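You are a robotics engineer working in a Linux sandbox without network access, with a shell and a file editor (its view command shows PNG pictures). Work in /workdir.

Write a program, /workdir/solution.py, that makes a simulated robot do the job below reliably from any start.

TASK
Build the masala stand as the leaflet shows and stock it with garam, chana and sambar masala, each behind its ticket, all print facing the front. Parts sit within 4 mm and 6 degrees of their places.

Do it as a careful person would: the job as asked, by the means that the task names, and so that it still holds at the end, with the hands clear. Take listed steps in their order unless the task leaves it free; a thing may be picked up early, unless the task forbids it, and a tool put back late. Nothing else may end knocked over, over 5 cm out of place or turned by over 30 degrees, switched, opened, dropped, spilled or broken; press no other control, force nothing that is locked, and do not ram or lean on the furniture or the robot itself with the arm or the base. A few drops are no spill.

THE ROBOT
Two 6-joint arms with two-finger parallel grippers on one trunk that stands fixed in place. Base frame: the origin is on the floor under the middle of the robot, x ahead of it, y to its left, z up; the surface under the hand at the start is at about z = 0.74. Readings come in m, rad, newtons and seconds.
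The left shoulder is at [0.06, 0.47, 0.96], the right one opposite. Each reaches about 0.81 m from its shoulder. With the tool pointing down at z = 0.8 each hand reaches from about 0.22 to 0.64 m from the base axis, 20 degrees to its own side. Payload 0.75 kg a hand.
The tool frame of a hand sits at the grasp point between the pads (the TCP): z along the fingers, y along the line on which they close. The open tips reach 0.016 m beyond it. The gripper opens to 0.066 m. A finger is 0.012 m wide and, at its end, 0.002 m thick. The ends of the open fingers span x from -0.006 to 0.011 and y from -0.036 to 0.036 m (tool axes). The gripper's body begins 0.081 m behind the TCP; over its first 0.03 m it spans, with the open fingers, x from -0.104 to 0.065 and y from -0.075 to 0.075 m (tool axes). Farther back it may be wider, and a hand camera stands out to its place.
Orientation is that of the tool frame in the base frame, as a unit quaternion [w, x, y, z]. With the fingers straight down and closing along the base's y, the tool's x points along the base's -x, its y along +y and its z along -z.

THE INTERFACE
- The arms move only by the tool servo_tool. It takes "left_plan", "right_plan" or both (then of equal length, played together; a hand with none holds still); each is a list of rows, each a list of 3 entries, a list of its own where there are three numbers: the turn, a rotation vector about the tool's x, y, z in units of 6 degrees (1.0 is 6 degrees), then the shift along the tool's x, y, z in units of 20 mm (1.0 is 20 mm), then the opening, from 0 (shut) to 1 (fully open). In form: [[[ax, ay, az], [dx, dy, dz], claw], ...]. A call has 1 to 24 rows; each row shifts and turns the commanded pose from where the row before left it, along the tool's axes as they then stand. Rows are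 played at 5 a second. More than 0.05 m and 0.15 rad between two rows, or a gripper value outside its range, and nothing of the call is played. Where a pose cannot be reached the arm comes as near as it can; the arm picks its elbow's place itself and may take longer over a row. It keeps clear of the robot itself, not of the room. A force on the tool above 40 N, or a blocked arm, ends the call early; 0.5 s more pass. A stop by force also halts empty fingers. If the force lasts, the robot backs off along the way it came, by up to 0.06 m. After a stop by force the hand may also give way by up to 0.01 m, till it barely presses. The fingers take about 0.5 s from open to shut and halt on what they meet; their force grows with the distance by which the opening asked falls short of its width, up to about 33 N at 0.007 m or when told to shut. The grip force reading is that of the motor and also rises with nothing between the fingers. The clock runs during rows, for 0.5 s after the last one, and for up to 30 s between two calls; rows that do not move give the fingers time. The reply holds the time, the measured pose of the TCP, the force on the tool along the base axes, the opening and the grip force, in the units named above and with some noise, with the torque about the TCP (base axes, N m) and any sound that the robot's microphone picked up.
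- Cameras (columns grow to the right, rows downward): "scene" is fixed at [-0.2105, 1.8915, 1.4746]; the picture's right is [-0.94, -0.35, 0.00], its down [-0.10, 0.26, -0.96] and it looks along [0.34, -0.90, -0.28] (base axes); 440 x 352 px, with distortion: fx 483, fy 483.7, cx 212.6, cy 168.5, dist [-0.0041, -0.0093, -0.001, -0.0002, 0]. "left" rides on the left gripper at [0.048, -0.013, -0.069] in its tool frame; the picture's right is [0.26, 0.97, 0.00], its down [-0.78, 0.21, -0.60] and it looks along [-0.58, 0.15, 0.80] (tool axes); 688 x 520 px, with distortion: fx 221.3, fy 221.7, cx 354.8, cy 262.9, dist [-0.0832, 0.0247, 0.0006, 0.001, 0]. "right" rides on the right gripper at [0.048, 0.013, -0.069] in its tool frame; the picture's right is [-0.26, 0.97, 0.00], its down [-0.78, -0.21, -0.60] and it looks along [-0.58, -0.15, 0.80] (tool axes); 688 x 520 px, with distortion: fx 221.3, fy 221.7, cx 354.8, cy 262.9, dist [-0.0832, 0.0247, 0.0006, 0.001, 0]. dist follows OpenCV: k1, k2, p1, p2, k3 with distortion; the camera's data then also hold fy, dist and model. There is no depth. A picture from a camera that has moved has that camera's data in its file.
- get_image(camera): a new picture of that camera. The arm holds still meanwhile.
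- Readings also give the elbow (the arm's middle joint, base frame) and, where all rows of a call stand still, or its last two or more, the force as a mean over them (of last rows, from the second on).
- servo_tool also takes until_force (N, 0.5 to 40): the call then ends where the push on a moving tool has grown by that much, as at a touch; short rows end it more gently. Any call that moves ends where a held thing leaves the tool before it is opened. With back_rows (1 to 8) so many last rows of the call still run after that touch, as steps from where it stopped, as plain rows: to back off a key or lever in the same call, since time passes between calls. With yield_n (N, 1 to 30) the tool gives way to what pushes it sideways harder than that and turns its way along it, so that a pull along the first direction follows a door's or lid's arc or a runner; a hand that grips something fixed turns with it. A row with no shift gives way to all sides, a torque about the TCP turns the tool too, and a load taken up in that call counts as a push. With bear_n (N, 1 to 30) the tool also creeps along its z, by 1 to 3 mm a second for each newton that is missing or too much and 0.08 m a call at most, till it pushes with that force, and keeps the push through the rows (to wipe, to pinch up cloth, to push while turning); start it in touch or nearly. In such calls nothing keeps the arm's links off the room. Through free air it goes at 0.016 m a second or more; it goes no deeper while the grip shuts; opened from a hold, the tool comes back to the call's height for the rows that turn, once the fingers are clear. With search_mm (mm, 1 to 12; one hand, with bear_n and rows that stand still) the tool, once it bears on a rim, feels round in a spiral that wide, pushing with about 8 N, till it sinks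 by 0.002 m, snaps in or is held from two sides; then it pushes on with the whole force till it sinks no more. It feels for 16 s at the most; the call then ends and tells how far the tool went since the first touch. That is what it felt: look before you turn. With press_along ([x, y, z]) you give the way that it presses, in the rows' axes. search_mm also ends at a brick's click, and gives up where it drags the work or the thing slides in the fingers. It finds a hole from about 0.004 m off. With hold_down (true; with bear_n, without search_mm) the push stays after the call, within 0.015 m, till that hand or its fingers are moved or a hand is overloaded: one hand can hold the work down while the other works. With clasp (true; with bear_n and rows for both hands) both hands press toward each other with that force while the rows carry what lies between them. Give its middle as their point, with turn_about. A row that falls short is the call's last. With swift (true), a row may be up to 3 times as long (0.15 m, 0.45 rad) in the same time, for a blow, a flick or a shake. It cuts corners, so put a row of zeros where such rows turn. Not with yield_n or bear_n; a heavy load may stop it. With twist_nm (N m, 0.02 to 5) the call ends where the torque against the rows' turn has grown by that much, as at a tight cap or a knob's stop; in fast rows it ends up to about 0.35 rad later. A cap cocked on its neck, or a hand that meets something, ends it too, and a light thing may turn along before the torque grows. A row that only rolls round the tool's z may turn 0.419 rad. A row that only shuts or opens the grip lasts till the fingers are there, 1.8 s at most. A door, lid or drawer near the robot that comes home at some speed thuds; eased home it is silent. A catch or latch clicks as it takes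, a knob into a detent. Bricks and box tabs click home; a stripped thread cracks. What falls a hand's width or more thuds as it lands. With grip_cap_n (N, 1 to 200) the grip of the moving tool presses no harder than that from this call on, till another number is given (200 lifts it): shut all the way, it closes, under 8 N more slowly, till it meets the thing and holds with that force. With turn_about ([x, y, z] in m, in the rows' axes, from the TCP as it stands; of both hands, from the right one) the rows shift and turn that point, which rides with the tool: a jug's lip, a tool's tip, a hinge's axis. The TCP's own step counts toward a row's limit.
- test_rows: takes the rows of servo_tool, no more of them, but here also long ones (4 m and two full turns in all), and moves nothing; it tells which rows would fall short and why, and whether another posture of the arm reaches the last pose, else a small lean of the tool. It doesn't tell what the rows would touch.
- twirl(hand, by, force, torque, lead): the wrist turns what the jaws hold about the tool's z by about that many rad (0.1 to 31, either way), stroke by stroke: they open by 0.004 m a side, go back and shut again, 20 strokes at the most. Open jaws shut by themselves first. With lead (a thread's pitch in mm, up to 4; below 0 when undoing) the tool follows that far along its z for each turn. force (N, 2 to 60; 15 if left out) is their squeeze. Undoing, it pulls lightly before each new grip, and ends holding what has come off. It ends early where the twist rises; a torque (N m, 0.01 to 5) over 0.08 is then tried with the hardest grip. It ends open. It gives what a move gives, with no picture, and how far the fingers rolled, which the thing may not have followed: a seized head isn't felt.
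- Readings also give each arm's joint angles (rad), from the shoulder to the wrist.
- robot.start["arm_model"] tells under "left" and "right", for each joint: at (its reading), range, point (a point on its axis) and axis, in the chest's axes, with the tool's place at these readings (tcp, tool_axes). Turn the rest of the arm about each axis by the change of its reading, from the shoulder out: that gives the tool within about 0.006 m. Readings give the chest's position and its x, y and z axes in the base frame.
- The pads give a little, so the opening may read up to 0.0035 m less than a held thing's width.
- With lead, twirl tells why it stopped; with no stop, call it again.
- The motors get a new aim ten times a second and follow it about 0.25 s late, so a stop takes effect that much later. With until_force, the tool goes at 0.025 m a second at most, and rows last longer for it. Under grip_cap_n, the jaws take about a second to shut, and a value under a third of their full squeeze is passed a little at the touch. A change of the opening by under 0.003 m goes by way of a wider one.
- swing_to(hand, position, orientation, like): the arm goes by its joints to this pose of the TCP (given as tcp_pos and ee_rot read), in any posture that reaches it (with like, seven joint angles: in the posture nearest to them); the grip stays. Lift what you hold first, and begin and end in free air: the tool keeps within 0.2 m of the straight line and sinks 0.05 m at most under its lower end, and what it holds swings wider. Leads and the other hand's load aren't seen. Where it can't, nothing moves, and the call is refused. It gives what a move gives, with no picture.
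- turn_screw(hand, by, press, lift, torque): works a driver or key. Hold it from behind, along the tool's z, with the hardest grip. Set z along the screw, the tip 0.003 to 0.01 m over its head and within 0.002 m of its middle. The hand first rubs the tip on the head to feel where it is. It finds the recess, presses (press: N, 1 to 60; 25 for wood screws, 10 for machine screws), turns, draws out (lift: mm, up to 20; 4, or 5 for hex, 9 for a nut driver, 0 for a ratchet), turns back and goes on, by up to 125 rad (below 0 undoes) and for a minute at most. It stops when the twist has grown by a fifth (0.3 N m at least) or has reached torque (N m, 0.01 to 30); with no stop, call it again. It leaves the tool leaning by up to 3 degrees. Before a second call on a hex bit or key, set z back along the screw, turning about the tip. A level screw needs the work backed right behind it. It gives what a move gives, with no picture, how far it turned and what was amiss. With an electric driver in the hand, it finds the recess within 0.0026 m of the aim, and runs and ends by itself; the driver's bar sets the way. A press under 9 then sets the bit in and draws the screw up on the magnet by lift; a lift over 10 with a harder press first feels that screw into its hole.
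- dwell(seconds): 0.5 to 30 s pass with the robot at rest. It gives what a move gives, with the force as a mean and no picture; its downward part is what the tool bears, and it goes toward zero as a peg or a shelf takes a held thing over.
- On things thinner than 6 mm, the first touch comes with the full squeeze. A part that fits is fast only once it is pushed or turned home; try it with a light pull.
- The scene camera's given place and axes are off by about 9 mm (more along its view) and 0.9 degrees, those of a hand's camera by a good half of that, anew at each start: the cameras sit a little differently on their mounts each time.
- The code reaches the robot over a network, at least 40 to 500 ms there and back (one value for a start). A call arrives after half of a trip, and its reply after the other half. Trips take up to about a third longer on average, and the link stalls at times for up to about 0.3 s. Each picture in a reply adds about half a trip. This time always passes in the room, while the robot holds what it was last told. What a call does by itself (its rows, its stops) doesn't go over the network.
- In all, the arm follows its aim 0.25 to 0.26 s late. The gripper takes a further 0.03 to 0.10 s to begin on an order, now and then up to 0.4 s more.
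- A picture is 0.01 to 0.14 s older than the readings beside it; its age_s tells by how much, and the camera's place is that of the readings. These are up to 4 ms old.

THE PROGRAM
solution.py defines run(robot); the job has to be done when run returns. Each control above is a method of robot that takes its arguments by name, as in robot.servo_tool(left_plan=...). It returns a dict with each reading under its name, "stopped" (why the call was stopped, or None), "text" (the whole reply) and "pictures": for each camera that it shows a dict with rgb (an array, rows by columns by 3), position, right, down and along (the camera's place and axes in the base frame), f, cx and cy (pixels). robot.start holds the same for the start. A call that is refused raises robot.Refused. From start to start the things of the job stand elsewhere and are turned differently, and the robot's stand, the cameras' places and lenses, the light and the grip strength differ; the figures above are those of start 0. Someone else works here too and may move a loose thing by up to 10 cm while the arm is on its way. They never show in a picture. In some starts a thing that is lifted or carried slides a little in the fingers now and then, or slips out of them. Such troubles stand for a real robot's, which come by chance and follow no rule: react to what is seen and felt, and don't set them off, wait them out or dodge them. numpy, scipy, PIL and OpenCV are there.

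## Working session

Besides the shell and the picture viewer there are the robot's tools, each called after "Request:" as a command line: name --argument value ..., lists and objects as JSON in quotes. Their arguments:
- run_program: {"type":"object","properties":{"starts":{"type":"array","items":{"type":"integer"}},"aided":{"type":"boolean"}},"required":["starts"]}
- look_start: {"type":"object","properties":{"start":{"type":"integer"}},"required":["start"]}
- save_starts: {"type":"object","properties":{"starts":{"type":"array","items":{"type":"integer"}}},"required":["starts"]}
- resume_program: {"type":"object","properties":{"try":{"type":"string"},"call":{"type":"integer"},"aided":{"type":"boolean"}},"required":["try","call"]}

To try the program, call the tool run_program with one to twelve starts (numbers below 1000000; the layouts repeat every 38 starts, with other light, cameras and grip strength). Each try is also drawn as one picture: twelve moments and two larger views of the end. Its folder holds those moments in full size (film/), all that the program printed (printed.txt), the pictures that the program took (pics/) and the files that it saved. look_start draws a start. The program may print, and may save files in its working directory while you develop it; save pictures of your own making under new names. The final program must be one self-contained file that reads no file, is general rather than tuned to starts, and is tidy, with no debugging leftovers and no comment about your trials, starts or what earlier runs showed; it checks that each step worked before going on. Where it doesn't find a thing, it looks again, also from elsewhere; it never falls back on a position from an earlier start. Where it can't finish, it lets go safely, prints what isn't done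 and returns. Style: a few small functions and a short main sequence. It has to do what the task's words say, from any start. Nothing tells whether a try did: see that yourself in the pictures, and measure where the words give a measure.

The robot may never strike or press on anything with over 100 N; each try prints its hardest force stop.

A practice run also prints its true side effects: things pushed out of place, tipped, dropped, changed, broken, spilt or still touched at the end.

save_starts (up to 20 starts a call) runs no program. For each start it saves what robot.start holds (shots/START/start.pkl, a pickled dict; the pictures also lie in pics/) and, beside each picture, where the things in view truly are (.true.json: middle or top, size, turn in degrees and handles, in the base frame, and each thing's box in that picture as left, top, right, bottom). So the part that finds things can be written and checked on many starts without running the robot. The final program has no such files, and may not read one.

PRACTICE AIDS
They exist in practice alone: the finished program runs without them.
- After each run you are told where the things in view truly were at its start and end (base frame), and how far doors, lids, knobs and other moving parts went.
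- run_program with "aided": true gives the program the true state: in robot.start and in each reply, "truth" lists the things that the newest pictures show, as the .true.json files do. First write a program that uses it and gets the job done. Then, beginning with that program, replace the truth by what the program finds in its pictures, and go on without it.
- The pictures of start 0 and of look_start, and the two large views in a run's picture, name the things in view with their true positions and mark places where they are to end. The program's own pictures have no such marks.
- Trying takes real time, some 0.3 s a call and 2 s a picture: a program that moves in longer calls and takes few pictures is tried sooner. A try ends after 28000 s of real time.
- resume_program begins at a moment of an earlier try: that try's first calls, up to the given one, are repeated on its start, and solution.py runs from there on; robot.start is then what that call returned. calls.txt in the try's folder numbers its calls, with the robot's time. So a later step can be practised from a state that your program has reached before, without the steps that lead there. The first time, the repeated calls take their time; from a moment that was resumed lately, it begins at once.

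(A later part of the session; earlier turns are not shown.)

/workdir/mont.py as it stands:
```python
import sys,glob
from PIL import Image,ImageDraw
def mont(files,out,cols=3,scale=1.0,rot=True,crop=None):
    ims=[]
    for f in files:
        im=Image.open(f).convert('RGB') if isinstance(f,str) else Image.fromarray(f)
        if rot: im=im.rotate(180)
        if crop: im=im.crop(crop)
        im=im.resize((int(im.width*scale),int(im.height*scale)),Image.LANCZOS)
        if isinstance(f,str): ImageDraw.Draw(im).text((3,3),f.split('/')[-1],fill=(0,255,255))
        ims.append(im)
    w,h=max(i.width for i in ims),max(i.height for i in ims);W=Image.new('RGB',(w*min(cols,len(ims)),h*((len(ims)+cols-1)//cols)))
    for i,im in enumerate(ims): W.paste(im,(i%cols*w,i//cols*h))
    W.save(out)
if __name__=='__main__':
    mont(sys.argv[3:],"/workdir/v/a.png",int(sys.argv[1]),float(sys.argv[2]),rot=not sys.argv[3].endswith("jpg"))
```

Request:
run_program --starts '[229,241,248,258,233,239,256,259,260,262]' --aided false

```text
start 229: the program ran to its end; ended at 2118 s after 1080 calls; force stops 0; side effects: none; picture: runs/036_start229/film.png
truly, at the start (base frame, m): stepped stand base middle [0.584, 0.059, 0.78], turned -88.0 degrees; lane divider middle [0.681, -0.158, 0.802], turned -101.0 degrees; lane divider middle [0.674, -0.193, 0.802], turned -101.0 degrees; lane divider middle [0.667, -0.229, 0.802], turned -101.0 degrees; lane divider middle [0.661, -0.264, 0.802], turned -101.0 degrees; header post middle [0.485, -0.376, 0.838], turned -102.0 degrees; header post middle [0.533, -0.386, 0.838], turned -102.0 degrees; header sign middle [0.414, 0.001, 0.775], turned -93.0 degrees; ticket rail middle [0.322, 0.088, 0.75], turned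 -90.0 degrees; price ticket middle [0.391, -0.263, 0.767], turned -76.0 degrees; price ticket middle [0.43, -0.253, 0.767], turned -76.0 degrees; price ticket middle [0.352, -0.272, 0.767], turned -76.0 degrees; organic chana masala box middle [0.352, 0.328, 0.795], turned -88.0 degrees; organic garam masala box middle [0.328, 0.465, 0.795], turned -128.0 degrees; organic sambar masala box middle [0.426, 0.404, 0.795], turned -86.0 degrees; organic garam masala box middle [0.488, 0.296, 0.795], turned -77.0 degrees
truly, at the end (base frame, m): stepped stand base middle [0.411, 0.051, 0.78], turned -80.0 degrees; lane divider middle [0.39, 0.187, 0.808], turned -80.0 degrees; lane divider middle [0.404, 0.097, 0.808], turned -80.0 degrees; lane divider middle [0.435, -0.085, 0.808], turned -80.0 degrees; lane divider middle [0.42, 0.005, 0.808], turned -80.0 degrees; header post middle [0.534, -0.045, 0.862], turned -170.0 degrees; header post middle [0.496, 0.182, 0.862], turned -80.0 degrees; header sign middle [0.514, 0.067, 0.97], turned -81.0 degrees; ticket rail middle [0.306, 0.032, 0.766], turned -80.0 degrees; price ticket middle [0.29, 0.122, 0.785], turned -80.0 degrees; price ticket middle [0.306, 0.032, 0.785], turned -80.0 degrees; price ticket middle [0.321, -0.059, 0.785], turned -80.0 degrees; organic chana masala box middle [0.359, 0.042, 0.817], turned -80.0 degrees; organic garam masala box middle [0.342, 0.131, 0.817], turned -80.0 degrees; organic sambar masala box middle [0.373, -0.05, 0.817], turned -80.0 degrees; organic garam masala box middle [0.4, 0.142, 0.842], turned -81.0 degrees

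start 241: the program ran to its end; ended at 2271 s after 1055 calls; force stops 0; side effects: none; picture: runs/036_start241/film.png
truly, at the start (base frame, m): stepped stand base middle [0.507, 0.022, 0.78], turned -88.0 degrees; lane divider middle [0.525, -0.179, 0.802], turned -91.0 degrees; lane divider middle [0.524, -0.215, 0.802], turned -91.0 degrees; lane divider middle [0.523, -0.251, 0.802], turned -91.0 degrees; lane divider middle [0.522, -0.287, 0.802], turned -91.0 degrees; header post middle [0.603, -0.375, 0.838], turned -87.0 degrees; header post middle [0.653, -0.372, 0.838], turned -87.0 degrees; header sign middle [0.348, 0.05, 0.775], turned -90.0 degrees; ticket rail middle [0.292, 0.023, 0.75], turned -89.0 degrees; price ticket middle [0.339, -0.242, 0.767], turned -88.0 degrees; price ticket middle [0.379, -0.241, 0.767], turned -88.0 degrees; price ticket middle [0.299, -0.244, 0.767], turned -88.0 degrees; organic chana masala box middle [0.3, 0.323, 0.795], turned 129.0 degrees; organic garam masala box middle [0.428, 0.559, 0.795], turned 60.0 degrees; organic sambar masala box middle [0.342, 0.451, 0.795], turned -77.0 degrees; organic garam masala box middle [0.453, 0.266, 0.795], turned -84.0 degrees
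truly, at the end (base frame, m): stepped stand base middle [0.381, 0.032, 0.78], turned -76.0 degrees; lane divider middle [0.372, 0.078, 0.808], turned -76.0 degrees; lane divider middle [0.35, 0.166, 0.808], turned -76.0 degrees; lane divider middle [0.416, -0.101, 0.808], turned -76.0 degrees; lane divider middle [0.394, -0.012, 0.808], turned -76.0 degrees; header post middle [0.456, 0.169, 0.862], turned -76.0 degrees; header post middle [0.511, -0.054, 0.862], turned -76.0 degrees; header sign middle [0.484, 0.057, 0.97], turned -76.0 degrees; ticket rail middle [0.278, 0.006, 0.766], turned -76.0 degrees; price ticket middle [0.255, 0.096, 0.785], turned -76.0 degrees; price ticket middle [0.277, 0.005, 0.785], turned -76.0 degrees; price ticket middle [0.3, -0.083, 0.785], turned -76.0 degrees; organic chana masala box middle [0.385, 0.03, 0.842], turned -76.0 degrees; organic garam masala box middle [0.363, 0.122, 0.842], turned -76.0 degrees; organic sambar masala box middle [0.35, -0.071, 0.817], turned -76.0 degrees; organic garam masala box middle [0.307, 0.108, 0.817], turned -77.0 degrees

start 248: the program ran to its end; ended at 2596 s after 1259 calls; force stops 0; side effects: none; picture: runs/036_start248/film.png
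truly, at the start (base frame, m): stepped stand base middle [0.722, -0.238, 0.78], turned -179.0 degrees; lane divider middle [0.572, -0.428, 0.802], turned -88.0 degrees; lane divider middle [0.573, -0.464, 0.802], turned -88.0 degrees; lane divider middle [0.574, -0.5, 0.802], turned -88.0 degrees; lane divider middle [0.575, -0.536, 0.802], turned -88.0 degrees; header post middle [0.508, -0.639, 0.838], turned -51.0 degrees; header post middle [0.547, -0.607, 0.838], turned -51.0 degrees; header sign middle [0.416, -0.165, 0.775], turned 65.0 degrees; ticket rail middle [0.305, -0.169, 0.75], turned 92.0 degrees; price ticket middle [0.377, -0.408, 0.767], turned -68.0 degrees; price ticket middle [0.414, -0.393, 0.767], turned -68.0 degrees; price ticket middle [0.34, -0.423, 0.767], turned -68.0 degrees; organic chana masala box middle [0.348, 0.096, 0.795], turned 50.0 degrees; organic garam masala box middle [0.358, 0.242, 0.795], turned -112.0 degrees; organic sambar masala box middle [0.507, 0.072, 0.795], turned 166.0 degrees; organic garam masala box middle [0.467, 0.165, 0.795], turned -169.0 degrees
truly, at the end (base frame, m): stepped stand base middle [0.484, -0.221, 0.78], turned 161.0 degrees; lane divider middle [0.527, -0.237, 0.808], turned 161.0 degrees; lane divider middle [0.614, -0.267, 0.808], turned 161.0 degrees; lane divider middle [0.439, -0.207, 0.808], turned 161.0 degrees; lane divider middle [0.353, -0.178, 0.808], turned 161.0 degrees; header post middle [0.559, -0.358, 0.862], turned -19.0 degrees; header post middle [0.341, -0.283, 0.862], turned -19.0 degrees; header sign middle [0.449, -0.32, 0.97], turned 161.0 degrees; ticket rail middle [0.518, -0.121, 0.766], turned 161.0 degrees; price ticket middle [0.605, -0.151, 0.785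], turned 161.0 degrees; price ticket middle [0.518, -0.121, 0.785], turned 161.0 degrees; price ticket middle [0.431, -0.091, 0.785], turned 161.0 degrees; organic chana masala box middle [0.502, -0.171, 0.817], turned 161.0 degrees; organic garam masala box middle [0.588, -0.199, 0.817], turned 162.0 degrees; organic sambar masala box middle [0.396, -0.196, 0.842], turned 161.0 degrees; organic garam masala box middle [0.569, -0.254, 0.842], turned 162.0 degrees

start 258: the program ran to its end; ended at 2050 s after 1054 calls; force stops 1, the hardest at 40 N; side effects: none; picture: runs/036_start258/film.png
truly, at the start (base frame, m): stepped stand base middle [0.543, -0.05, 0.78], turned -90.0 degrees; lane divider middle [0.556, -0.277, 0.802], turned -99.0 degrees; lane divider middle [0.55, -0.312, 0.802], turned -99.0 degrees; lane divider middle [0.544, -0.348, 0.802], turned -99.0 degrees; lane divider middle [0.538, -0.383, 0.802], turned -99.0 degrees; header post middle [0.564, -0.507, 0.838], turned -62.0 degrees; header post middle [0.609, -0.484, 0.838], turned -62.0 degrees; header sign middle [0.383, -0.037, 0.775], turned -88.0 degrees; ticket rail middle [0.274, -0.025, 0.75], turned -88.0 degrees; price ticket middle [0.32, -0.272, 0.767], turned -82.0 degrees; price ticket middle [0.359, -0.267, 0.767], turned -82.0 degrees; price ticket middle [0.28, -0.278, 0.767], turned -82.0 degrees; organic chana masala box middle [0.299, 0.191, 0.795], turned 79.0 degrees; organic garam masala box middle [0.345, 0.285, 0.795], turned 175.0 degrees; organic sambar masala box middle [0.373, 0.402, 0.795], turned 1.0 degrees; organic garam masala box middle [0.433, 0.201, 0.795], turned -94.0 degrees
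truly, at the end (base frame, m): stepped stand base middle [0.374, -0.043, 0.78], turned -99.0 degrees; lane divider middle [0.383, 0.003, 0.808], turned -99.0 degrees; lane divider middle [0.355, -0.179, 0.808], turned -99.0 degrees; lane divider middle [0.369, -0.089, 0.808], turned -99.0 degrees; lane divider middle [0.398, 0.093, 0.808], turned -99.0 degrees; header post middle [0.496, 0.054, 0.862], turned 81.0 degrees; header post middle [0.46, -0.173, 0.862], turned -9.0 degrees; header sign middle [0.479, -0.06, 0.97], turned -99.0 degrees; ticket rail middle [0.27, -0.027, 0.766], turned -99.0 degrees; price ticket middle [0.285, 0.064, 0.785], turned -99.0 degrees; price ticket middle [0.27, -0.028, 0.785], turned -99.0 degrees; price ticket middle [0.256, -0.118, 0.785], turned -99.0 degrees; organic chana masala box middle [0.378, -0.046, 0.842], turned -99.0 degrees; organic garam masala box middle [0.337, 0.055, 0.817], turned -99.0 degrees; organic sambar masala box middle [0.364, -0.135, 0.842], turned -100.0 degrees; organic garam masala box middle [0.45, 0.036, 0.867], turned -99.0 degrees

start 233: the program ran to its end; ended at 2236 s after 1132 calls; force stops 0; side effects: none; picture: runs/036_start233/film.png
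truly, at the start (base frame, m): stepped stand base middle [0.588, 0.083, 0.78], turned -96.0 degrees; lane divider middle [0.555, -0.138, 0.802], turned -88.0 degrees; lane divider middle [0.556, -0.174, 0.802], turned -88.0 degrees; lane divider middle [0.558, -0.21, 0.802], turned -88.0 degrees; lane divider middle [0.559, -0.246, 0.802], turned -88.0 degrees; header post middle [0.613, -0.35, 0.838], turned -85.0 degrees; header post middle [0.663, -0.346, 0.838], turned -85.0 degrees; header sign middle [0.406, 0.08, 0.775], turned -87.0 degrees; ticket rail middle [0.344, 0.069, 0.75], turned 93.0 degrees; price ticket middle [0.385, -0.166, 0.767], turned -91.0 degrees; price ticket middle [0.425, -0.167, 0.767], turned -91.0 degrees; price ticket middle [0.345, -0.165, 0.767], turned -91.0 degrees; organic chana masala box middle [0.348, 0.297, 0.795], turned -177.0 degrees; organic garam masala box middle [0.369, 0.457, 0.795], turned 51.0 degrees; organic sambar masala box middle [0.354, 0.563, 0.795], turned -14.0 degrees; organic garam masala box middle [0.711, 0.358, 0.795], turned 96.0 degrees
truly, at the end (base frame, m): stepped stand base middle [0.395, 0.069, 0.78], turned -85.0 degrees; lane divider middle [0.384, 0.207, 0.808], turned -85.0 degrees; lane divider middle [0.393, 0.115, 0.808], turned -85.0 degrees; lane divider middle [0.409, -0.068, 0.808], turned -85.0 degrees; lane divider middle [0.401, 0.023, 0.808], turned -85.0 degrees; header post middle [0.49, 0.192, 0.862], turned 95.0 degrees; header post middle [0.51, -0.037, 0.862], turned -85.0 degrees; header sign middle [0.499, 0.076, 0.97], turned -85.0 degrees; ticket rail middle [0.29, 0.059, 0.766], turned 95.0 degrees; price ticket middle [0.282, 0.151, 0.785], turned -85.0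 degrees; price ticket middle [0.29, 0.059, 0.785], turned -85.0 degrees; price ticket middle [0.299, -0.032, 0.785], turned -85.0 degrees; organic chana masala box middle [0.342, 0.063, 0.817], turned -85.0 degrees; organic garam masala box middle [0.333, 0.156, 0.817], turned -85.0 degrees; organic sambar masala box middle [0.464, -0.02, 0.867], turned -85.0 degrees; organic garam masala box middle [0.449, 0.169, 0.867], turned -84.0 degrees

start 239: the program ran to its end; ended at 2527 s after 1232 calls; force stops 1, the hardest at 40 N; side effects: none; picture: runs/036_start239/film.png
truly, at the start (base frame, m): stepped stand base middle [0.565, -0.009, 0.78], turned 85.0 degrees; lane divider middle [0.571, -0.215, 0.802], turned -91.0 degrees; lane divider middle [0.57, -0.251, 0.802], turned -91.0 degrees; lane divider middle [0.57, -0.287, 0.802], turned -91.0 degrees; lane divider middle [0.569, -0.323, 0.802], turned -91.0 degrees; header post middle [0.516, -0.442, 0.838], turned -93.0 degrees; header post middle [0.566, -0.445, 0.838], turned -93.0 degrees; header sign middle [0.394, -0.052, 0.775], turned -92.0 degrees; ticket rail middle [0.326, -0.016, 0.75], turned -90.0 degrees; price ticket middle [0.383, -0.284, 0.767], turned -82.0 degrees; price ticket middle [0.423, -0.279, 0.767], turned -82.0 degrees; price ticket middle [0.343, -0.29, 0.767], turned -82.0 degrees; organic chana masala box middle [0.341, 0.215, 0.795], turned -32.0 degrees; organic garam masala box middle [0.322, 0.382, 0.795], turned 102.0 degrees; organic sambar masala box middle [0.602, 0.485, 0.795], turned 177.0 degrees; organic garam masala box middle [0.483, 0.255, 0.795], turned -89.0 degrees
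truly, at the end (base frame, m):

start 256: the program ran to its end; ended at 2616 s after 1315 calls; force stops 0; side effects: none; picture: runs/036_start256/film.png
truly, at the start (base frame, m): stepped stand base middle [0.595, -0.062, 0.78], turned -177.0 degrees; lane divider middle [0.585, -0.234, 0.802], turned -96.0 degrees; lane divider middle [0.581, -0.27, 0.802], turned -96.0 degrees; lane divider middle [0.578, -0.306, 0.802], turned -96.0 degrees; lane divider middle [0.574, -0.342, 0.802], turned -96.0 degrees; header post middle [0.478, -0.457, 0.838], turned -66.0 degrees; header post middle [0.524, -0.436, 0.838], turned -66.0 degrees; header sign middle [0.396, -0.054, 0.775], turned -91.0 degrees; ticket rail middle [0.337, -0.009, 0.75], turned -85.0 degrees; price ticket middle [0.401, -0.334, 0.767], turned -90.0 degrees; price ticket middle [0.441, -0.333, 0.767], turned -90.0 degrees; price ticket middle [0.361, -0.334, 0.767], turned -90.0 degrees; organic chana masala box middle [0.357, 0.253, 0.795], turned -72.0 degrees; organic garam masala box middle [0.334, 0.482, 0.795], turned 89.0 degrees; organic sambar masala box middle [0.337, 0.4, 0.795], turned 172.0 degrees; organic garam masala box middle [0.515, 0.229, 0.795], turned 84.0 degrees
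truly, at the end (base frame, m): stepped stand base middle [0.434, -0.026, 0.78], turned 176.0 degrees; lane divider middle [0.297, -0.018, 0.808], turned 176.0 degrees; lane divider middle [0.388, -0.024, 0.808], turned 176.0 degrees; lane divider middle [0.48, -0.032, 0.808], turned 176.0 degrees; lane divider middle [0.572, -0.039, 0.808], turned 176.0 degrees; header post middle [0.541, -0.14, 0.862], turned -4.0 degrees; header post middle [0.312, -0.122, 0.862], turned 86.0 degrees; header sign middle [0.428, -0.131, 0.97], turned 176.0 degrees; ticket rail middle [0.443, 0.079, 0.766], turned -4.0 degrees; price ticket middle [0.535, 0.071, 0.785], turned 176.0 degrees; price ticket middle [0.444, 0.078, 0.785], turned 176.0 degrees; price ticket middle [0.351, 0.086, 0.785], turned 175.0 degrees; organic chana masala box middle [0.431, -0.088, 0.867], turned 175.0 degrees; organic garam masala box middle [0.533, 0.018, 0.817], turned 175.0 degrees; organic sambar masala box middle [0.34, -0.081, 0.867], turned 176.0 degrees; organic garam masala box middle [0.526, -0.039, 0.842], turned 175.0 degrees

start 259: the program ran to its end; ended at 2335 s after 1112 calls; force stops 0; side effects: none; picture: runs/036_start259/film.png
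truly, at the start (base frame, m): stepped stand base middle [0.646, -0.067, 0.78], turned 178.0 degrees; lane divider middle [0.631, -0.248, 0.802], turned -87.0 degrees; lane divider middle [0.633, -0.284, 0.802], turned -87.0 degrees; lane divider middle [0.635, -0.32, 0.802], turned -87.0 degrees; lane divider middle [0.637, -0.356, 0.802], turned -87.0 degrees; header post middle [0.638, -0.479, 0.838], turned -113.0 degrees; header post middle [0.684, -0.498, 0.838], turned -113.0 degrees; header sign middle [0.387, -0.062, 0.775], turned -86.0 degrees; ticket rail middle [0.317, -0.037, 0.75], turned -86.0 degrees; price ticket middle [0.367, -0.283, 0.767], turned -100.0 degrees; price ticket middle [0.406, -0.29, 0.767], turned -100.0 degrees; price ticket middle [0.327, -0.276, 0.767], turned -100.0 degrees; organic chana masala box middle [0.592, 0.292, 0.795], turned -93.0 degrees; organic garam masala box middle [0.334, 0.3, 0.795], turned 121.0 degrees; organic sambar masala box middle [0.425, 0.405, 0.795], turned -17.0 degrees; organic garam masala box middle [0.443, 0.224, 0.795], turned -106.0 degrees
truly, at the end (base frame, m): stepped stand base middle [0.392, -0.072, 0.78], turned -177.0 degrees; lane divider middle [0.253, -0.08, 0.808], turned -177.0 degrees; lane divider middle [0.345, -0.076, 0.808], turned -177.0 degrees; lane divider middle [0.438, -0.072, 0.808], turned -177.0 degrees; lane divider middle [0.529, -0.067, 0.808], turned -177.0 degrees; header post middle [0.512, -0.172, 0.862], turned -87.0 degrees; header post middle [0.281, -0.182, 0.862], turned -87.0 degrees; header sign middle [0.396, -0.178, 0.97], turned -177.0 degrees; ticket rail middle [0.386, 0.033, 0.766], turned 3.0 degrees; price ticket middle [0.477, 0.038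, 0.785], turned -178.0 degrees; price ticket middle [0.386, 0.033, 0.785], turned -177.0 degrees; price ticket middle [0.293, 0.029, 0.785], turned -177.0 degrees; organic chana masala box middle [0.391, -0.078, 0.842], turned -177.0 degrees; organic garam masala box middle [0.484, -0.131, 0.867], turned -178.0 degrees; organic sambar masala box middle [0.298, -0.023, 0.817], turned -177.0 degrees; organic garam masala box middle [0.484, -0.073, 0.842], turned -178.0 degrees

start 260: the program ran to its end; ended at 2281 s after 1035 calls; force stops 0; side effects: none; picture: runs/036_start260/film.png
truly, at the start (base frame, m): stepped stand base middle [0.53, 0.018, 0.78], turned -89.0 degrees; lane divider middle [0.517, -0.182, 0.802], turned -91.0 degrees; lane divider middle [0.516, -0.218, 0.802], turned -91.0 degrees; lane divider middle [0.516, -0.254, 0.802], turned -91.0 degrees; lane divider middle [0.515, -0.29, 0.802], turned -91.0 degrees; header post middle [0.605, -0.401, 0.838], turned -84.0 degrees; header post middle [0.655, -0.396, 0.838], turned -84.0 degrees; header sign middle [0.361, 0.088, 0.775], turned -92.0 degrees; ticket rail middle [0.277, 0.071, 0.75], turned -89.0 degrees; price ticket middle [0.337, -0.216, 0.767], turned -95.0 degrees; price ticket middle [0.377, -0.22, 0.767], turned -95.0 degrees; price ticket middle [0.298, -0.212, 0.767], turned -95.0 degrees; organic chana masala box middle [0.293, 0.375, 0.795], turned -39.0 degrees; organic garam masala box middle [0.57, 0.537, 0.795], turned -93.0 degrees; organic sambar masala box middle [0.387, 0.543, 0.795], turned -169.0 degrees; organic garam masala box middle [0.44, 0.311, 0.795], turned -97.0 degrees
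truly, at the end (base frame, m): stepped stand base middle [0.358, 0.066, 0.78], turned -89.0 degrees; lane divider middle [0.36, 0.021, 0.808], turned -89.0 degrees; lane divider middle [0.357, 0.112, 0.808], turned -89.0 degrees; lane divider middle [0.362, -0.072, 0.808], turned -89.0 degrees; lane divider middle [0.358, 0.204, 0.808], turned -89.0 degrees; header post middle [0.465, -0.047, 0.862], turned 1.0 degrees; header post middle [0.461, 0.183, 0.862], turned 1.0 degrees; header sign middle [0.462, 0.068, 0.97], turned -89.0 degrees; ticket rail middle [0.252, 0.065, 0.766], turned -89.0 degrees; price ticket middle [0.25, 0.157, 0.785], turned -89.0 degrees; price ticket middle [0.252, 0.066, 0.785], turned -89.0 degrees; price ticket middle [0.254, -0.026, 0.785], turned -89.0 degrees; organic chana masala box middle [0.36, 0.068, 0.842], turned -89.0 degrees; organic garam masala box middle [0.303, 0.157, 0.817], turned -89.0 degrees; organic sambar masala box middle [0.364, -0.027, 0.842], turned -89.0 degrees; organic garam masala box middle [0.361, 0.159, 0.842], turned -89.0 degrees

start 262: the program ran to its end; ended at 2560 s after 1256 calls; force stops 0; side effects: none; picture: runs/036_start262/film.png
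truly, at the start (base frame, m): stepped stand base middle [0.559, 0.04, 0.78], turned 178.0 degrees; lane divider middle [0.581, -0.158, 0.802], turned -90.0 degrees; lane divider middle [0.581, -0.194, 0.802], turned -90.0 degrees; lane divider middle [0.581, -0.23, 0.802], turned -90.0 degrees; lane divider middle [0.581, -0.266, 0.802], turned -90.0 degrees; header post middle [0.506, -0.335, 0.838], turned -99.0 degrees; header post middle [0.556, -0.343, 0.838], turned -99.0 degrees; header sign middle [0.356, 0.086, 0.775], turned -92.0 degrees; ticket rail middle [0.298, 0.08, 0.75], turned -87.0 degrees; price ticket middle [0.396, -0.162, 0.767], turned -107.0 degrees; price ticket middle [0.434, -0.174, 0.767], turned -107.0 degrees; price ticket middle [0.358, -0.15, 0.767], turned -107.0 degrees; organic chana masala box middle [0.317, 0.298, 0.795], turned -95.0 degrees; organic garam masala box middle [0.284, 0.455, 0.795], turned -84.0 degrees; organic sambar masala box middle [0.369, 0.427, 0.795], turned -119.0 degrees; organic garam masala box middle [0.47, 0.305, 0.795], turned -113.0 degrees
truly, at the end (base frame, m): stepped stand base middle [0.441, 0.068, 0.78], turned 159.0 degrees; lane divider middle [0.398, 0.082, 0.808], turned 159.0 degrees; lane divider middle [0.312, 0.115, 0.808], turned 159.0 degrees; lane divider middle [0.484, 0.05, 0.808], turned 159.0 degrees; lane divider middle [0.57, 0.017, 0.808], turned 159.0 degrees; header post middle [0.512, -0.072, 0.862], turned -111.0 degrees; header post middle [0.297, 0.011, 0.862], turned -21.0 degrees; header sign middle [0.404, -0.03, 0.97], turned 159.0 degrees; ticket rail middle [0.479, 0.167, 0.766], turned -21.0 degrees; price ticket middle [0.564, 0.135, 0.785], turned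 159.0 degrees; price ticket middle [0.478, 0.167, 0.785], turned 159.0 degrees; price ticket middle [0.392, 0.199, 0.785], turned 159.0 degrees; organic chana masala box middle [0.42, 0.01, 0.867], turned 159.0 degrees; organic garam masala box middle [0.527, 0.03, 0.842], turned 159.0 degrees; organic sambar masala box middle [0.376, 0.152, 0.817], turned 160.0 degrees; organic garam masala box middle [0.546, 0.084, 0.817], turned 160.0 degrees
```

```bash
cd /workdir; grep -H -E "TROUBLE|Stopped|DONE|!!|Traceback|not clear" runs/036_*/printed.txt | cut -c15-190; python t48.py 036 sign divider | grep -E "FAIL|~|°|sign|divider" | cut -c1-200
```

```text
229/printed.txt:1080 DONE
233/printed.txt:1074 TROUBLE the sign does not sit in its place || 
233/printed.txt:1132 DONE
239/printed.txt:81 !! stopped in row 21 (right hand): the held thing left the tool; the commanded pose is now the measured one ['heard: thud']
239/printed.txt: 81 TROUBLE the sign slipped out of the fingers || stopped in row 21 (right hand): the held thing left the tool; the commanded pose is now the measured one['hea
239/printed.txt:440 !! stopped in row 7 (left hand): the held thing left the tool; the commanded pose is now the measured one []
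239/printed.txt:440 TROUBLE the rail slipped out of the fingers || stopped in row 7 (left hand): the held thing left the tool; the commanded pose is now the measured one[]
239/printed.txt:476 TROUBLE the rail is not where it was || 
239/printed.txt:571 TROUBLE the rail does not go in || 
239/printed.txt:603 TROUBLE the rail does not go in || 
239/printed.txt:635 TROUBLE the rail does not go in || 
239/printed.txt:706 TROUBLE the rail does not go in || 
239/printed.txt:738 TROUBLE the rail does not go in || 
239/printed.txt:807 TROUBLE the rail does not go in || 
239/printed.txt:807 TROUBLE STUCK the rail does not go in || 
239/printed.txt:874 !! stopped in row 5 (left hand): the force on the tool passed its limit at 40 N (the readings are from after the stop); the commanded pose is now the measur
239/printed.txt:943 TROUBLE the rail does not go in || 
239/printed.txt:974 TROUBLE the rail does not go in || 
239/printed.txt:1008 TROUBLE the rail does not go in || 
239/printed.txt:1040 TROUBLE the rail does not go in || 
239/printed.txt:1076 TROUBLE the rail does not go in || 
239/printed.txt:1108 TROUBLE the rail does not go in || 
239/printed.txt:1144 TROUBLE the rail does not go in || 
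239/printed.txt:1183 TROUBLE the rail does not go in || 
239/printed.txt:1183 TROUBLE STUCK the rail does not go in || 
239/printed.txt:Stopped because the rail does not go in. Not in place: rail, garam ticket, chana ticket, sambar ticket, garam, chana, sambar, garam, chana, sambar, garam, chana
239/printed.txt:1232 DONE
241/printed.txt:1055 DONE
248/printed.txt:574 !! stopped in row 8 (left hand): the held thing left the tool; the commanded pose is now the measured one []
248/printed.txt:574 TROUBLE the sambar slipped out of the fingers || stopped in row 8 (left hand): the held thing left the tool; the commanded pose is now the measured one[]
248/printed.txt:1259 DONE
256/printed.txt:100 TROUBLE the rail slipped out of the fingers || 
256/printed.txt:101 !! stopped in row 1 (left hand): the held thing left the tool; the commanded pose is now the measured one []
256/printed.txt:830 TROUBLE the garam has slid too far in the fingers || 
256/printed.txt:1315 DONE
258/printed.txt:112 !! stopped in row 1 (right hand): the force on the tool passed its limit at 40 N (the readings are from after the stop); the commanded pose is now the measu
258/printed.txt:1054 DONE
259/printed.txt:1112 DONE
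260/printed.txt:727 TROUBLE the garam does not go in || 
260/printed.txt:1035 DONE
262/printed.txt:76 !! stopped in row 8 (left hand): the held thing left the tool; the commanded pose is now the measured one []
262/printed.txt: 76 TROUBLE the sign slipped out of the fingers || stopped in row 8 (left hand): the held thing left the tool; the commanded pose is now the measured one[]
262/printed.txt:1015 !! stopped in row 8 (left hand): the held thing left the tool; the commanded pose is now the measured one []
262/printed.txt:1015 TROUBLE the chana slipped out of the fingers || stopped in row 8 (left hand): the held thing left the tool; the commanded pose is now the measured one[]
262/printed.txt:1256 DONE
sign
divider
229 189 76[1] 68:2 68:7 S68 ~62:-2 59:-1 S58 47:1 36:-1 26:0 T26 16:1 6:1 -1:5 T-0 
233 192 70[0] 61:0 59:1 S58 47:0 40:4 34:4 32:10 S33/2° ~26:0 24:-1 S25/2° 20:3 9:4 1:4 T2 
233 237 76[1] 68:0 59:1 50:1 42:1 33:0 T33/-2° 24:-1 16:0 9:1 1:1 T0 
256 271 75[0] 76:0 S74 71:0 70:8 S68 ~60:1 50:1 42:1 33:2 T32 24:1 16:2 6:2 1:6 S0 
256 336 74[1] 66:1 57:1 47:2 35:0 30:4 T31 30:7 S30 ~27:1 25:9 S25 ~19:-1 7:0 3:9 S4 
256 387 74[1] 68:6 68:15 S66 ~63:-3 54:1 45:1 38:1 32:2 T33 19:0 12:1 6:0 -0:10 S-0 
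256 432 75[0] 68:13 S68 ~63:-1 57:2 45:2 38:1 30:2 T30 23:2 15:2 8:2 0:5 T1 
258 257 77[1] 69:1 68:6 S68 ~60:-2 52:0 46:1 37:0 30:0 T30 23:3 14:1 5:0 -0:7 S-0 
259 273 76[1] 67:11 S67/-2° ~56:-3 50:-2 44:-1 36:2 30:0 T29 22:2 12:-1 4:1 -0:4 T-0 
```

View /workdir/runs/036_start239/film.png

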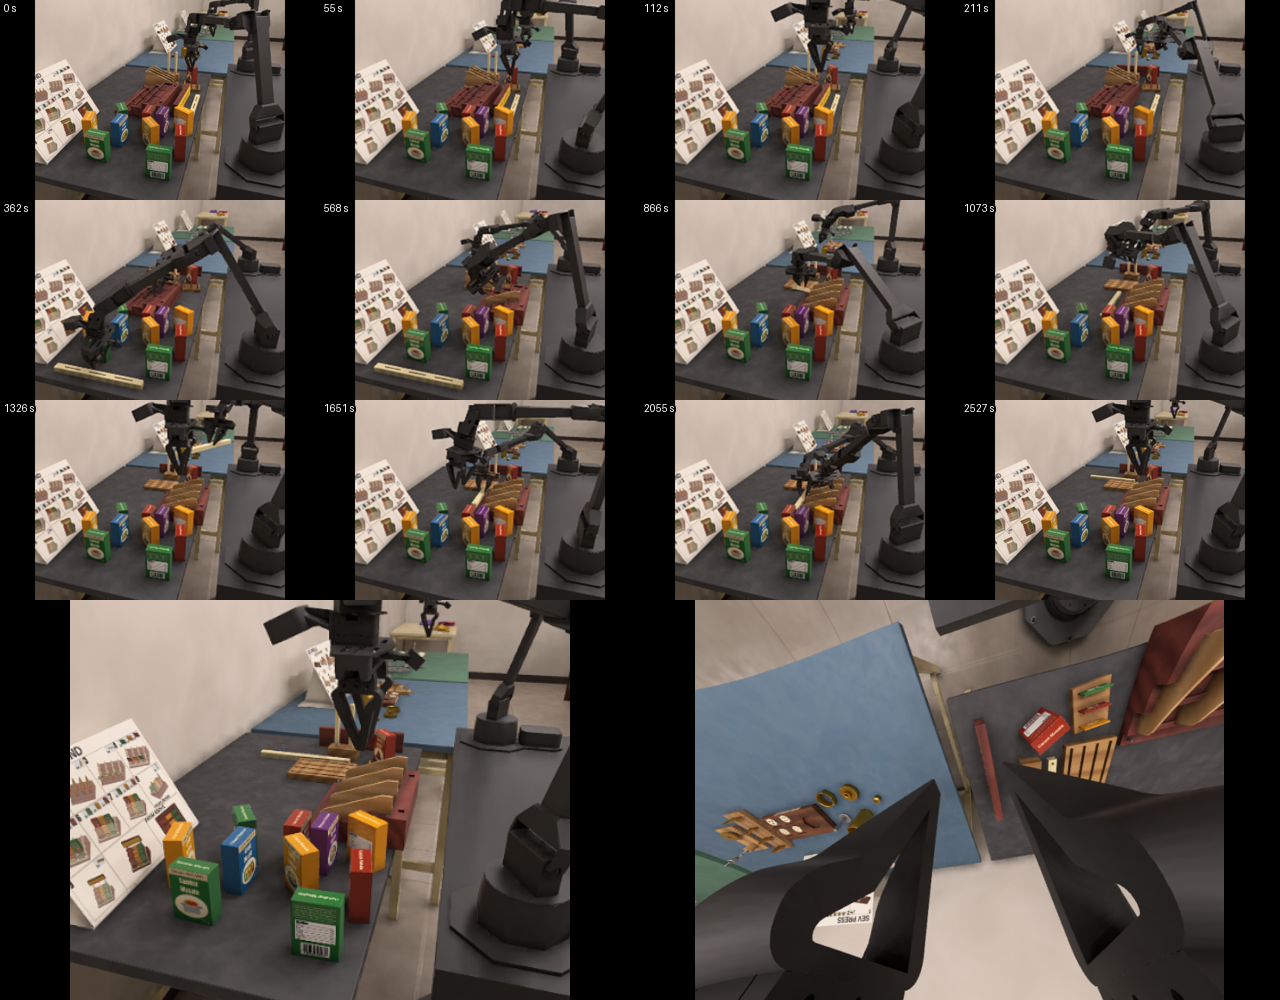

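```bash
cd /workdir && awk '$1>=425 && $1<=610' runs/036_start239/printed.txt | cut -c1-150 | head -110; ls runs/036_start239/r0*
```

```text
425 o72 l d2/26 
425 place rail 0.84 4.0 1.9 -0.0 | -0.0 -0.0 2.1 
429 o73 l d3/24 
429 place rail 0.86 0.7 -2.8 0.0 | -0.0 0.0 -0.3 
429 at grasp 0.3 0.2 -1.8 | 0.4 0.2 -0.2 
431 plan 1.1 rail l (1,22,28,camdn)
435 witness 2.33
439 o74 l d1/5 r d2/4 base:0.77/388 rail*:0.19/301
439 slid rail 0.88 4.0 0.1 4.5 | 0.0 22.7 0.2
439 place base 0.79 -1.4 1.1 -0.0 | 0.0 -0.0 -0.1 l:w22.9 F-7,7,-1
439 above 12.0 -2.3 72.6 | -0.6 -24.7 0.1 l:w22.9 F-7,7,-1
439 facing 0.0
440 !! stopped in row 7 (left hand): the held thing left the tool; the commanded pose is now the measured one []
440 TROUBLE the rail slipped out of the fingers || stopped in row 7 (left hand): the held thing left the tool; the commanded pose is now the measured 
468 relocated rail True on None tilt 57 -6.0 -47.4 -54.1 | 57.2 13.6 -7.9 l:w0.0 F3,2,3
468 plan 24.3 rail rlr (18,10,90,camup) (45,16,60,camup) (0,16,20,camdn)
472 o75 r d1/12 base:0.85/66
472 place rail 0.54 -6.4 -0.5 0.8 | 0.0 -0.1 -0.0 l:w0.0 F3,2,3
476 o76 r d4/16 base:0.22/36 rail:0.36/151
476 place rail 0.36 5.2 -2.3 3.6 | -0.0 0.2 0.2 l:w0.0 F3,2,3
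476 TROUBLE the rail is not where it was || 
505 relocated rail True on None tilt 0 -0.6 -10.4 -3.0 | -57.1 0.0 0.3 l:w0.0 F3,1,0
505 plan 10.2 rail lr (45,16,45,camup) (0,16,20,camdn)
510 o77 l d2/4 base:0.68/276
510 place rail 0.59 -1.0 1.0 0.0 | 0.0 -0.0 0.0 
514 o78 l d2/12 base:0.63/185
514 place rail 0.55 -0.0 0.2 0.0 | 0.0 -0.0 0.0 
514 at grasp -0.5 0.2 0.2 | -0.3 -0.0 -0.1 
516 plan 6.1 rail lr (44,15,45,camup) (0,16,20,camdn)
521 o79 l d3/3 base:0.68/82 rail*:0.50/225
526 o80 r d2/6 rail*:0.57/175
526 meet 2.0 -1.0 6.7 | -0.0 0.9 -0.6 l:w23.1 F4,-4,0
528 o81 r d2/9 rail*:0.54/161
528 meet 0.2 -1.3 -3.7 | -0.0 -0.0 -0.2 l:w23.1 F4,-4,0
530 o82 r d2/8 rail*:0.54/163
530 meet 0.5 -1.3 -0.5 | -0.0 -0.1 -0.0 l:w23.1 F4,-4,0
535 plan 0.9 rail r (1,13,20,camdn)
538 witness 2.33
542 o83 l d1/7 r d1/2 base:0.77/372 divi:0.42/50 rail*:0.58/308
542 place base 0.74 1.0 -1.0 0.0 | -0.0 -0.0 -0.0 r:w23.2 F-6,-6,1
542 above -0.9 1.3 75.0 | 0.1 -1.1 -0.0 r:w23.2 F-6,-6,1
542 facing 0.0
546 o84 l d1/8 r d1/6 base:0.66/301 divi:0.21/51 rail*:0.53/298
546 hover -0.6 -2.3 21.3 | -0.2 0.3 0.5 r:w23.2 F2,1,1
550 o85 l d1/8 r d1/5 base:0.57/307 divi:0.21/51 rail*:0.55/299
550 hover 0.4 -1.8 24.8 | -0.3 -0.1 -0.0 r:w23.2 F-7,-6,-0
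554 o86 l d1/8 r d1/8 base:0.66/302 divi:0.26/52 rail*:0.53/302
554 hover -1.3 0.3 21.5 | -0.0 0.2 0.6 r:w23.2 F-4,-3,-1
555 down 0.7 0.6 15.4 | 0.1 0.1 0.2 b 0.0 0.0 0.0  r:w23.2 F-1,-1,3
556 down 2.6 -0.8 15.0 | -0.1 -0.6 0.0 b 0.0 0.0 1.0  r:w23.2 F-1,-2,9
558 o87 l d1/7 r d1/8 base:0.65/287 divi:0.27/50 rail*:0.52/291
558 stuck 1.3 -1.4 15.1 | -0.2 -0.1 0.0 r:w23.2 F-1,-2,9
559 sweep 1.3 -1.6 15.1 | -0.4 -0.5 -0.2 b 0.8 0.0 0.5  r:w23.2 F-8,-7,3
561 o88 l d1/7 r d1/6 base:0.71/281 divi:0.38/47 rail*:0.52/291
561 stuck 0.9 -2.6 15.2 | -0.6 -0.3 -0.0 r:w23.2 F-8,-7,3
562 sweep 1.1 -3.7 15.4 | -0.6 -0.9 0.2 b 1.0 -0.3 3.0  r:w23.2 F8,5,2
564 o89 l d1/7 r d1/5 base:0.71/285 divi:0.35/46 rail*:0.53/293
564 stuck -0.2 -4.6 15.0 | -0.7 -0.3 0.2 r:w23.2 F8,5,2
565 sweep 2.2 -0.6 14.6 | -0.6 -1.1 0.0 b 1.2 -1.7 5.6  r:w23.2 F-8,-8,8
567 o90 l d1/8 r d1/5 base:0.67/281 divi:0.35/46 rail*:0.52/280
567 stuck 1.5 -1.4 15.2 | -0.6 -0.3 0.1 r:w23.2 F-8,-8,8
568 sweep -0.3 -3.1 15.3 | -0.6 -0.8 -0.2 b 1.9 -1.7 2.8  r:w23.2 F7,6,1
570 o91 l d1/8 r d1/6 base:0.67/276 divi:0.24/45 rail*:0.52/290
570 stuck -1.3 -3.8 15.0 | -0.7 -0.3 -0.0 r:w23.2 F7,6,1
571 TROUBLE the rail does not go in || 
571 plan 0.9 rail r (1,17,22,camdn)
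574 witness 2.33
578 o92 l d1/6 r d1/2 base:0.77/382 divi:0.36/50 rail*:0.59/296
578 place base 0.73 -0.1 0.0 0.0 | -0.0 -0.0 0.0 r:w23.2 F10,7,-0
578 above -3.1 -1.1 85.0 | -0.2 0.1 -0.1 r:w23.2 F10,7,-0
578 facing 0.0
582 o93 l d1/8 r d1/6 base:0.64/304 divi:0.21/51 rail*:0.55/292
582 hover 0.5 -1.5 23.5 | -0.0 -0.1 0.5 r:w23.2 F2,0,0
586 o94 l d1/8 r d1/9 base:0.60/295 divi:0.18/51 rail*:0.53/292
586 hover -0.8 -0.5 19.3 | 0.0 0.1 0.2 r:w23.2 F8,7,0
587 down -1.1 -0.7 15.6 | -0.2 -0.3 -0.1 b 0.0 0.0 0.0  r:w23.2 F4,2,2
588 down -0.8 -1.3 14.8 | -0.3 -0.4 -0.1 b 0.0 0.0 2.2  r:w23.2 F-2,-3,6
590 o95 l d1/7 r d1/9 base:0.67/283 divi:0.36/50 rail*:0.49/282
590 stuck -1.9 -1.9 15.3 | -0.4 -0.1 0.0 r:w23.2 F-2,-3,6
591 sweep 1.0 -0.2 15.4 | -0.6 -0.7 0.2 b 0.0 -0.1 1.1  r:w23.2 F-0,0,3
593 o96 l d1/8 r d1/7 base:0.67/282 divi:0.32/48 rail*:0.51/280
593 stuck 0.2 -1.0 15.1 | -0.7 -0.1 0.4 r:w23.2 F-0,0,3
594 sweep -0.7 -4.8 15.4 | -1.1 -0.8 -0.1 b 0.8 -0.1 3.6  r:w23.2 F8,7,0
596 o97 l d1/7 r d1/6 base:0.71/277 divi:0.31/46 rail*:0.53/287
596 stuck -1.8 -5.3 14.9 | -1.0 -0.3 -0.0 r:w23.2 F8,7,0
597 sweep 1.1 0.4 14.8 | -0.7 -0.9 0.1 b 0.8 -2.1 6.3  r:w23.2 F-7,-5,4
599 o98 l d1/8 r d1/5 base:0.63/284 divi:0.40/45 rail*:0.54/277
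599 stuck 0.2 -0.4 15.0 | -0.8 -0.3 0.3 r:w23.2 F-7,-5,4
600 sweep 1.0 -2.4 15.0 | -0.9 -1.2 -0.1 b 1.7 -2.1 8.7  r:w23.2 F8,6,2
602 o99 l d1/8 r d1/5 base:0.75/272 divi:0.39/44 rail*:0.54/277
602 stuck -0.2 -2.9 15.0 | -1.0 -0.4 0.2 r:w23.2 F8,6,2
603 TROUBLE the rail does not go in || 
603 plan 0.8 rail r (1,17,26,camdn)
606 witness 2.33
610 o100 l d1/8 r d1/1 base:0.75/370 divi:0.42/50 rail*:0.57/272
610 place base 0.74 -0.1 -0.1 0.0 | -0.0 0.0 0.0 r:w23.2 F-7,-6,0
610 above -1.1 -1.5 90.7 | -0.9 -0.4 0.0 r:w23.2 F-7,-6,0
610 facing 0.0
runs/036_start239/r0100_0.jpg
runs/036_start239/r0100_1.jpg
runs/036_start239/r0100_2.jpg
runs/036_start239/r0100_3.jpg
runs/036_start239/r0100_4.jpg
runs/036_start239/r0100_5.jpg
runs/036_start239/r0100_6.jpg
runs/036_start239/r0100_7.jpg
runs/036_start239/r0203_0.jpg
runs/036_start239/r0203_1.jpg
runs/036_start239/r0203_2.jpg
runs/036_start239/r0203_3.jpg
runs/036_start239/r0203_4.jpg
runs/036_start239/r0203_5.jpg
runs/036_start239/r0203_6.jpg
runs/036_start239/r0203_7.jpg
runs/036_start239/r0203_8.jpg
runs/036_start239/r0203_9.jpg
runs/036_start239/r0468_0.jpg
runs/036_start239/r0468_1.jpg
runs/036_start239/r0468_2.jpg
runs/036_start239/r0468_3.jpg
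runs/036_start239/r0468_4.jpg
runs/036_start239/r0468_5.jpg
runs/036_start239/r0468_6.jpg
runs/036_start239/r0468_7.jpg
runs/036_start239/r0468_8.jpg
runs/036_start239/r0468_9.jpg
runs/036_start239/r0505_0.jpg
runs/036_start239/r0505_1.jpg
runs/036_start239/r0505_2.jpg
runs/036_start239/r0505_3.jpg
runs/036_start239/r0505_4.jpg
runs/036_start239/r0505_5.jpg
runs/036_start239/r0505_6.jpg
runs/036_start239/r0505_7.jpg
runs/036_start239/r0505_8.jpg
runs/036_start239/r0505_9.jpg
runs/036_start239/r0903_0.jpg
runs/036_start239/r0903_1.jpg
runs/036_start239/r0903_2.jpg
runs/036_start239/r0903_3.jpg
runs/036_start239/r0903_4.jpg
runs/036_start239/r0903_5.jpg
runs/036_start239/r0903_6.jpg
runs/036_start239/r0903_7.jpg
runs/036_start239/r0903_8.jpg
runs/036_start239/r0903_9.jpg
```

```bash
cd /workdir/runs/036_start239 && python ../../mont.py 3 0.85 o074l.jpg o075r.jpg o077l.jpg o078l.jpg o079l.jpg o083r.jpg o083l.jpg o087l.jpg o087r.jpg
```

```text
(no output)
```

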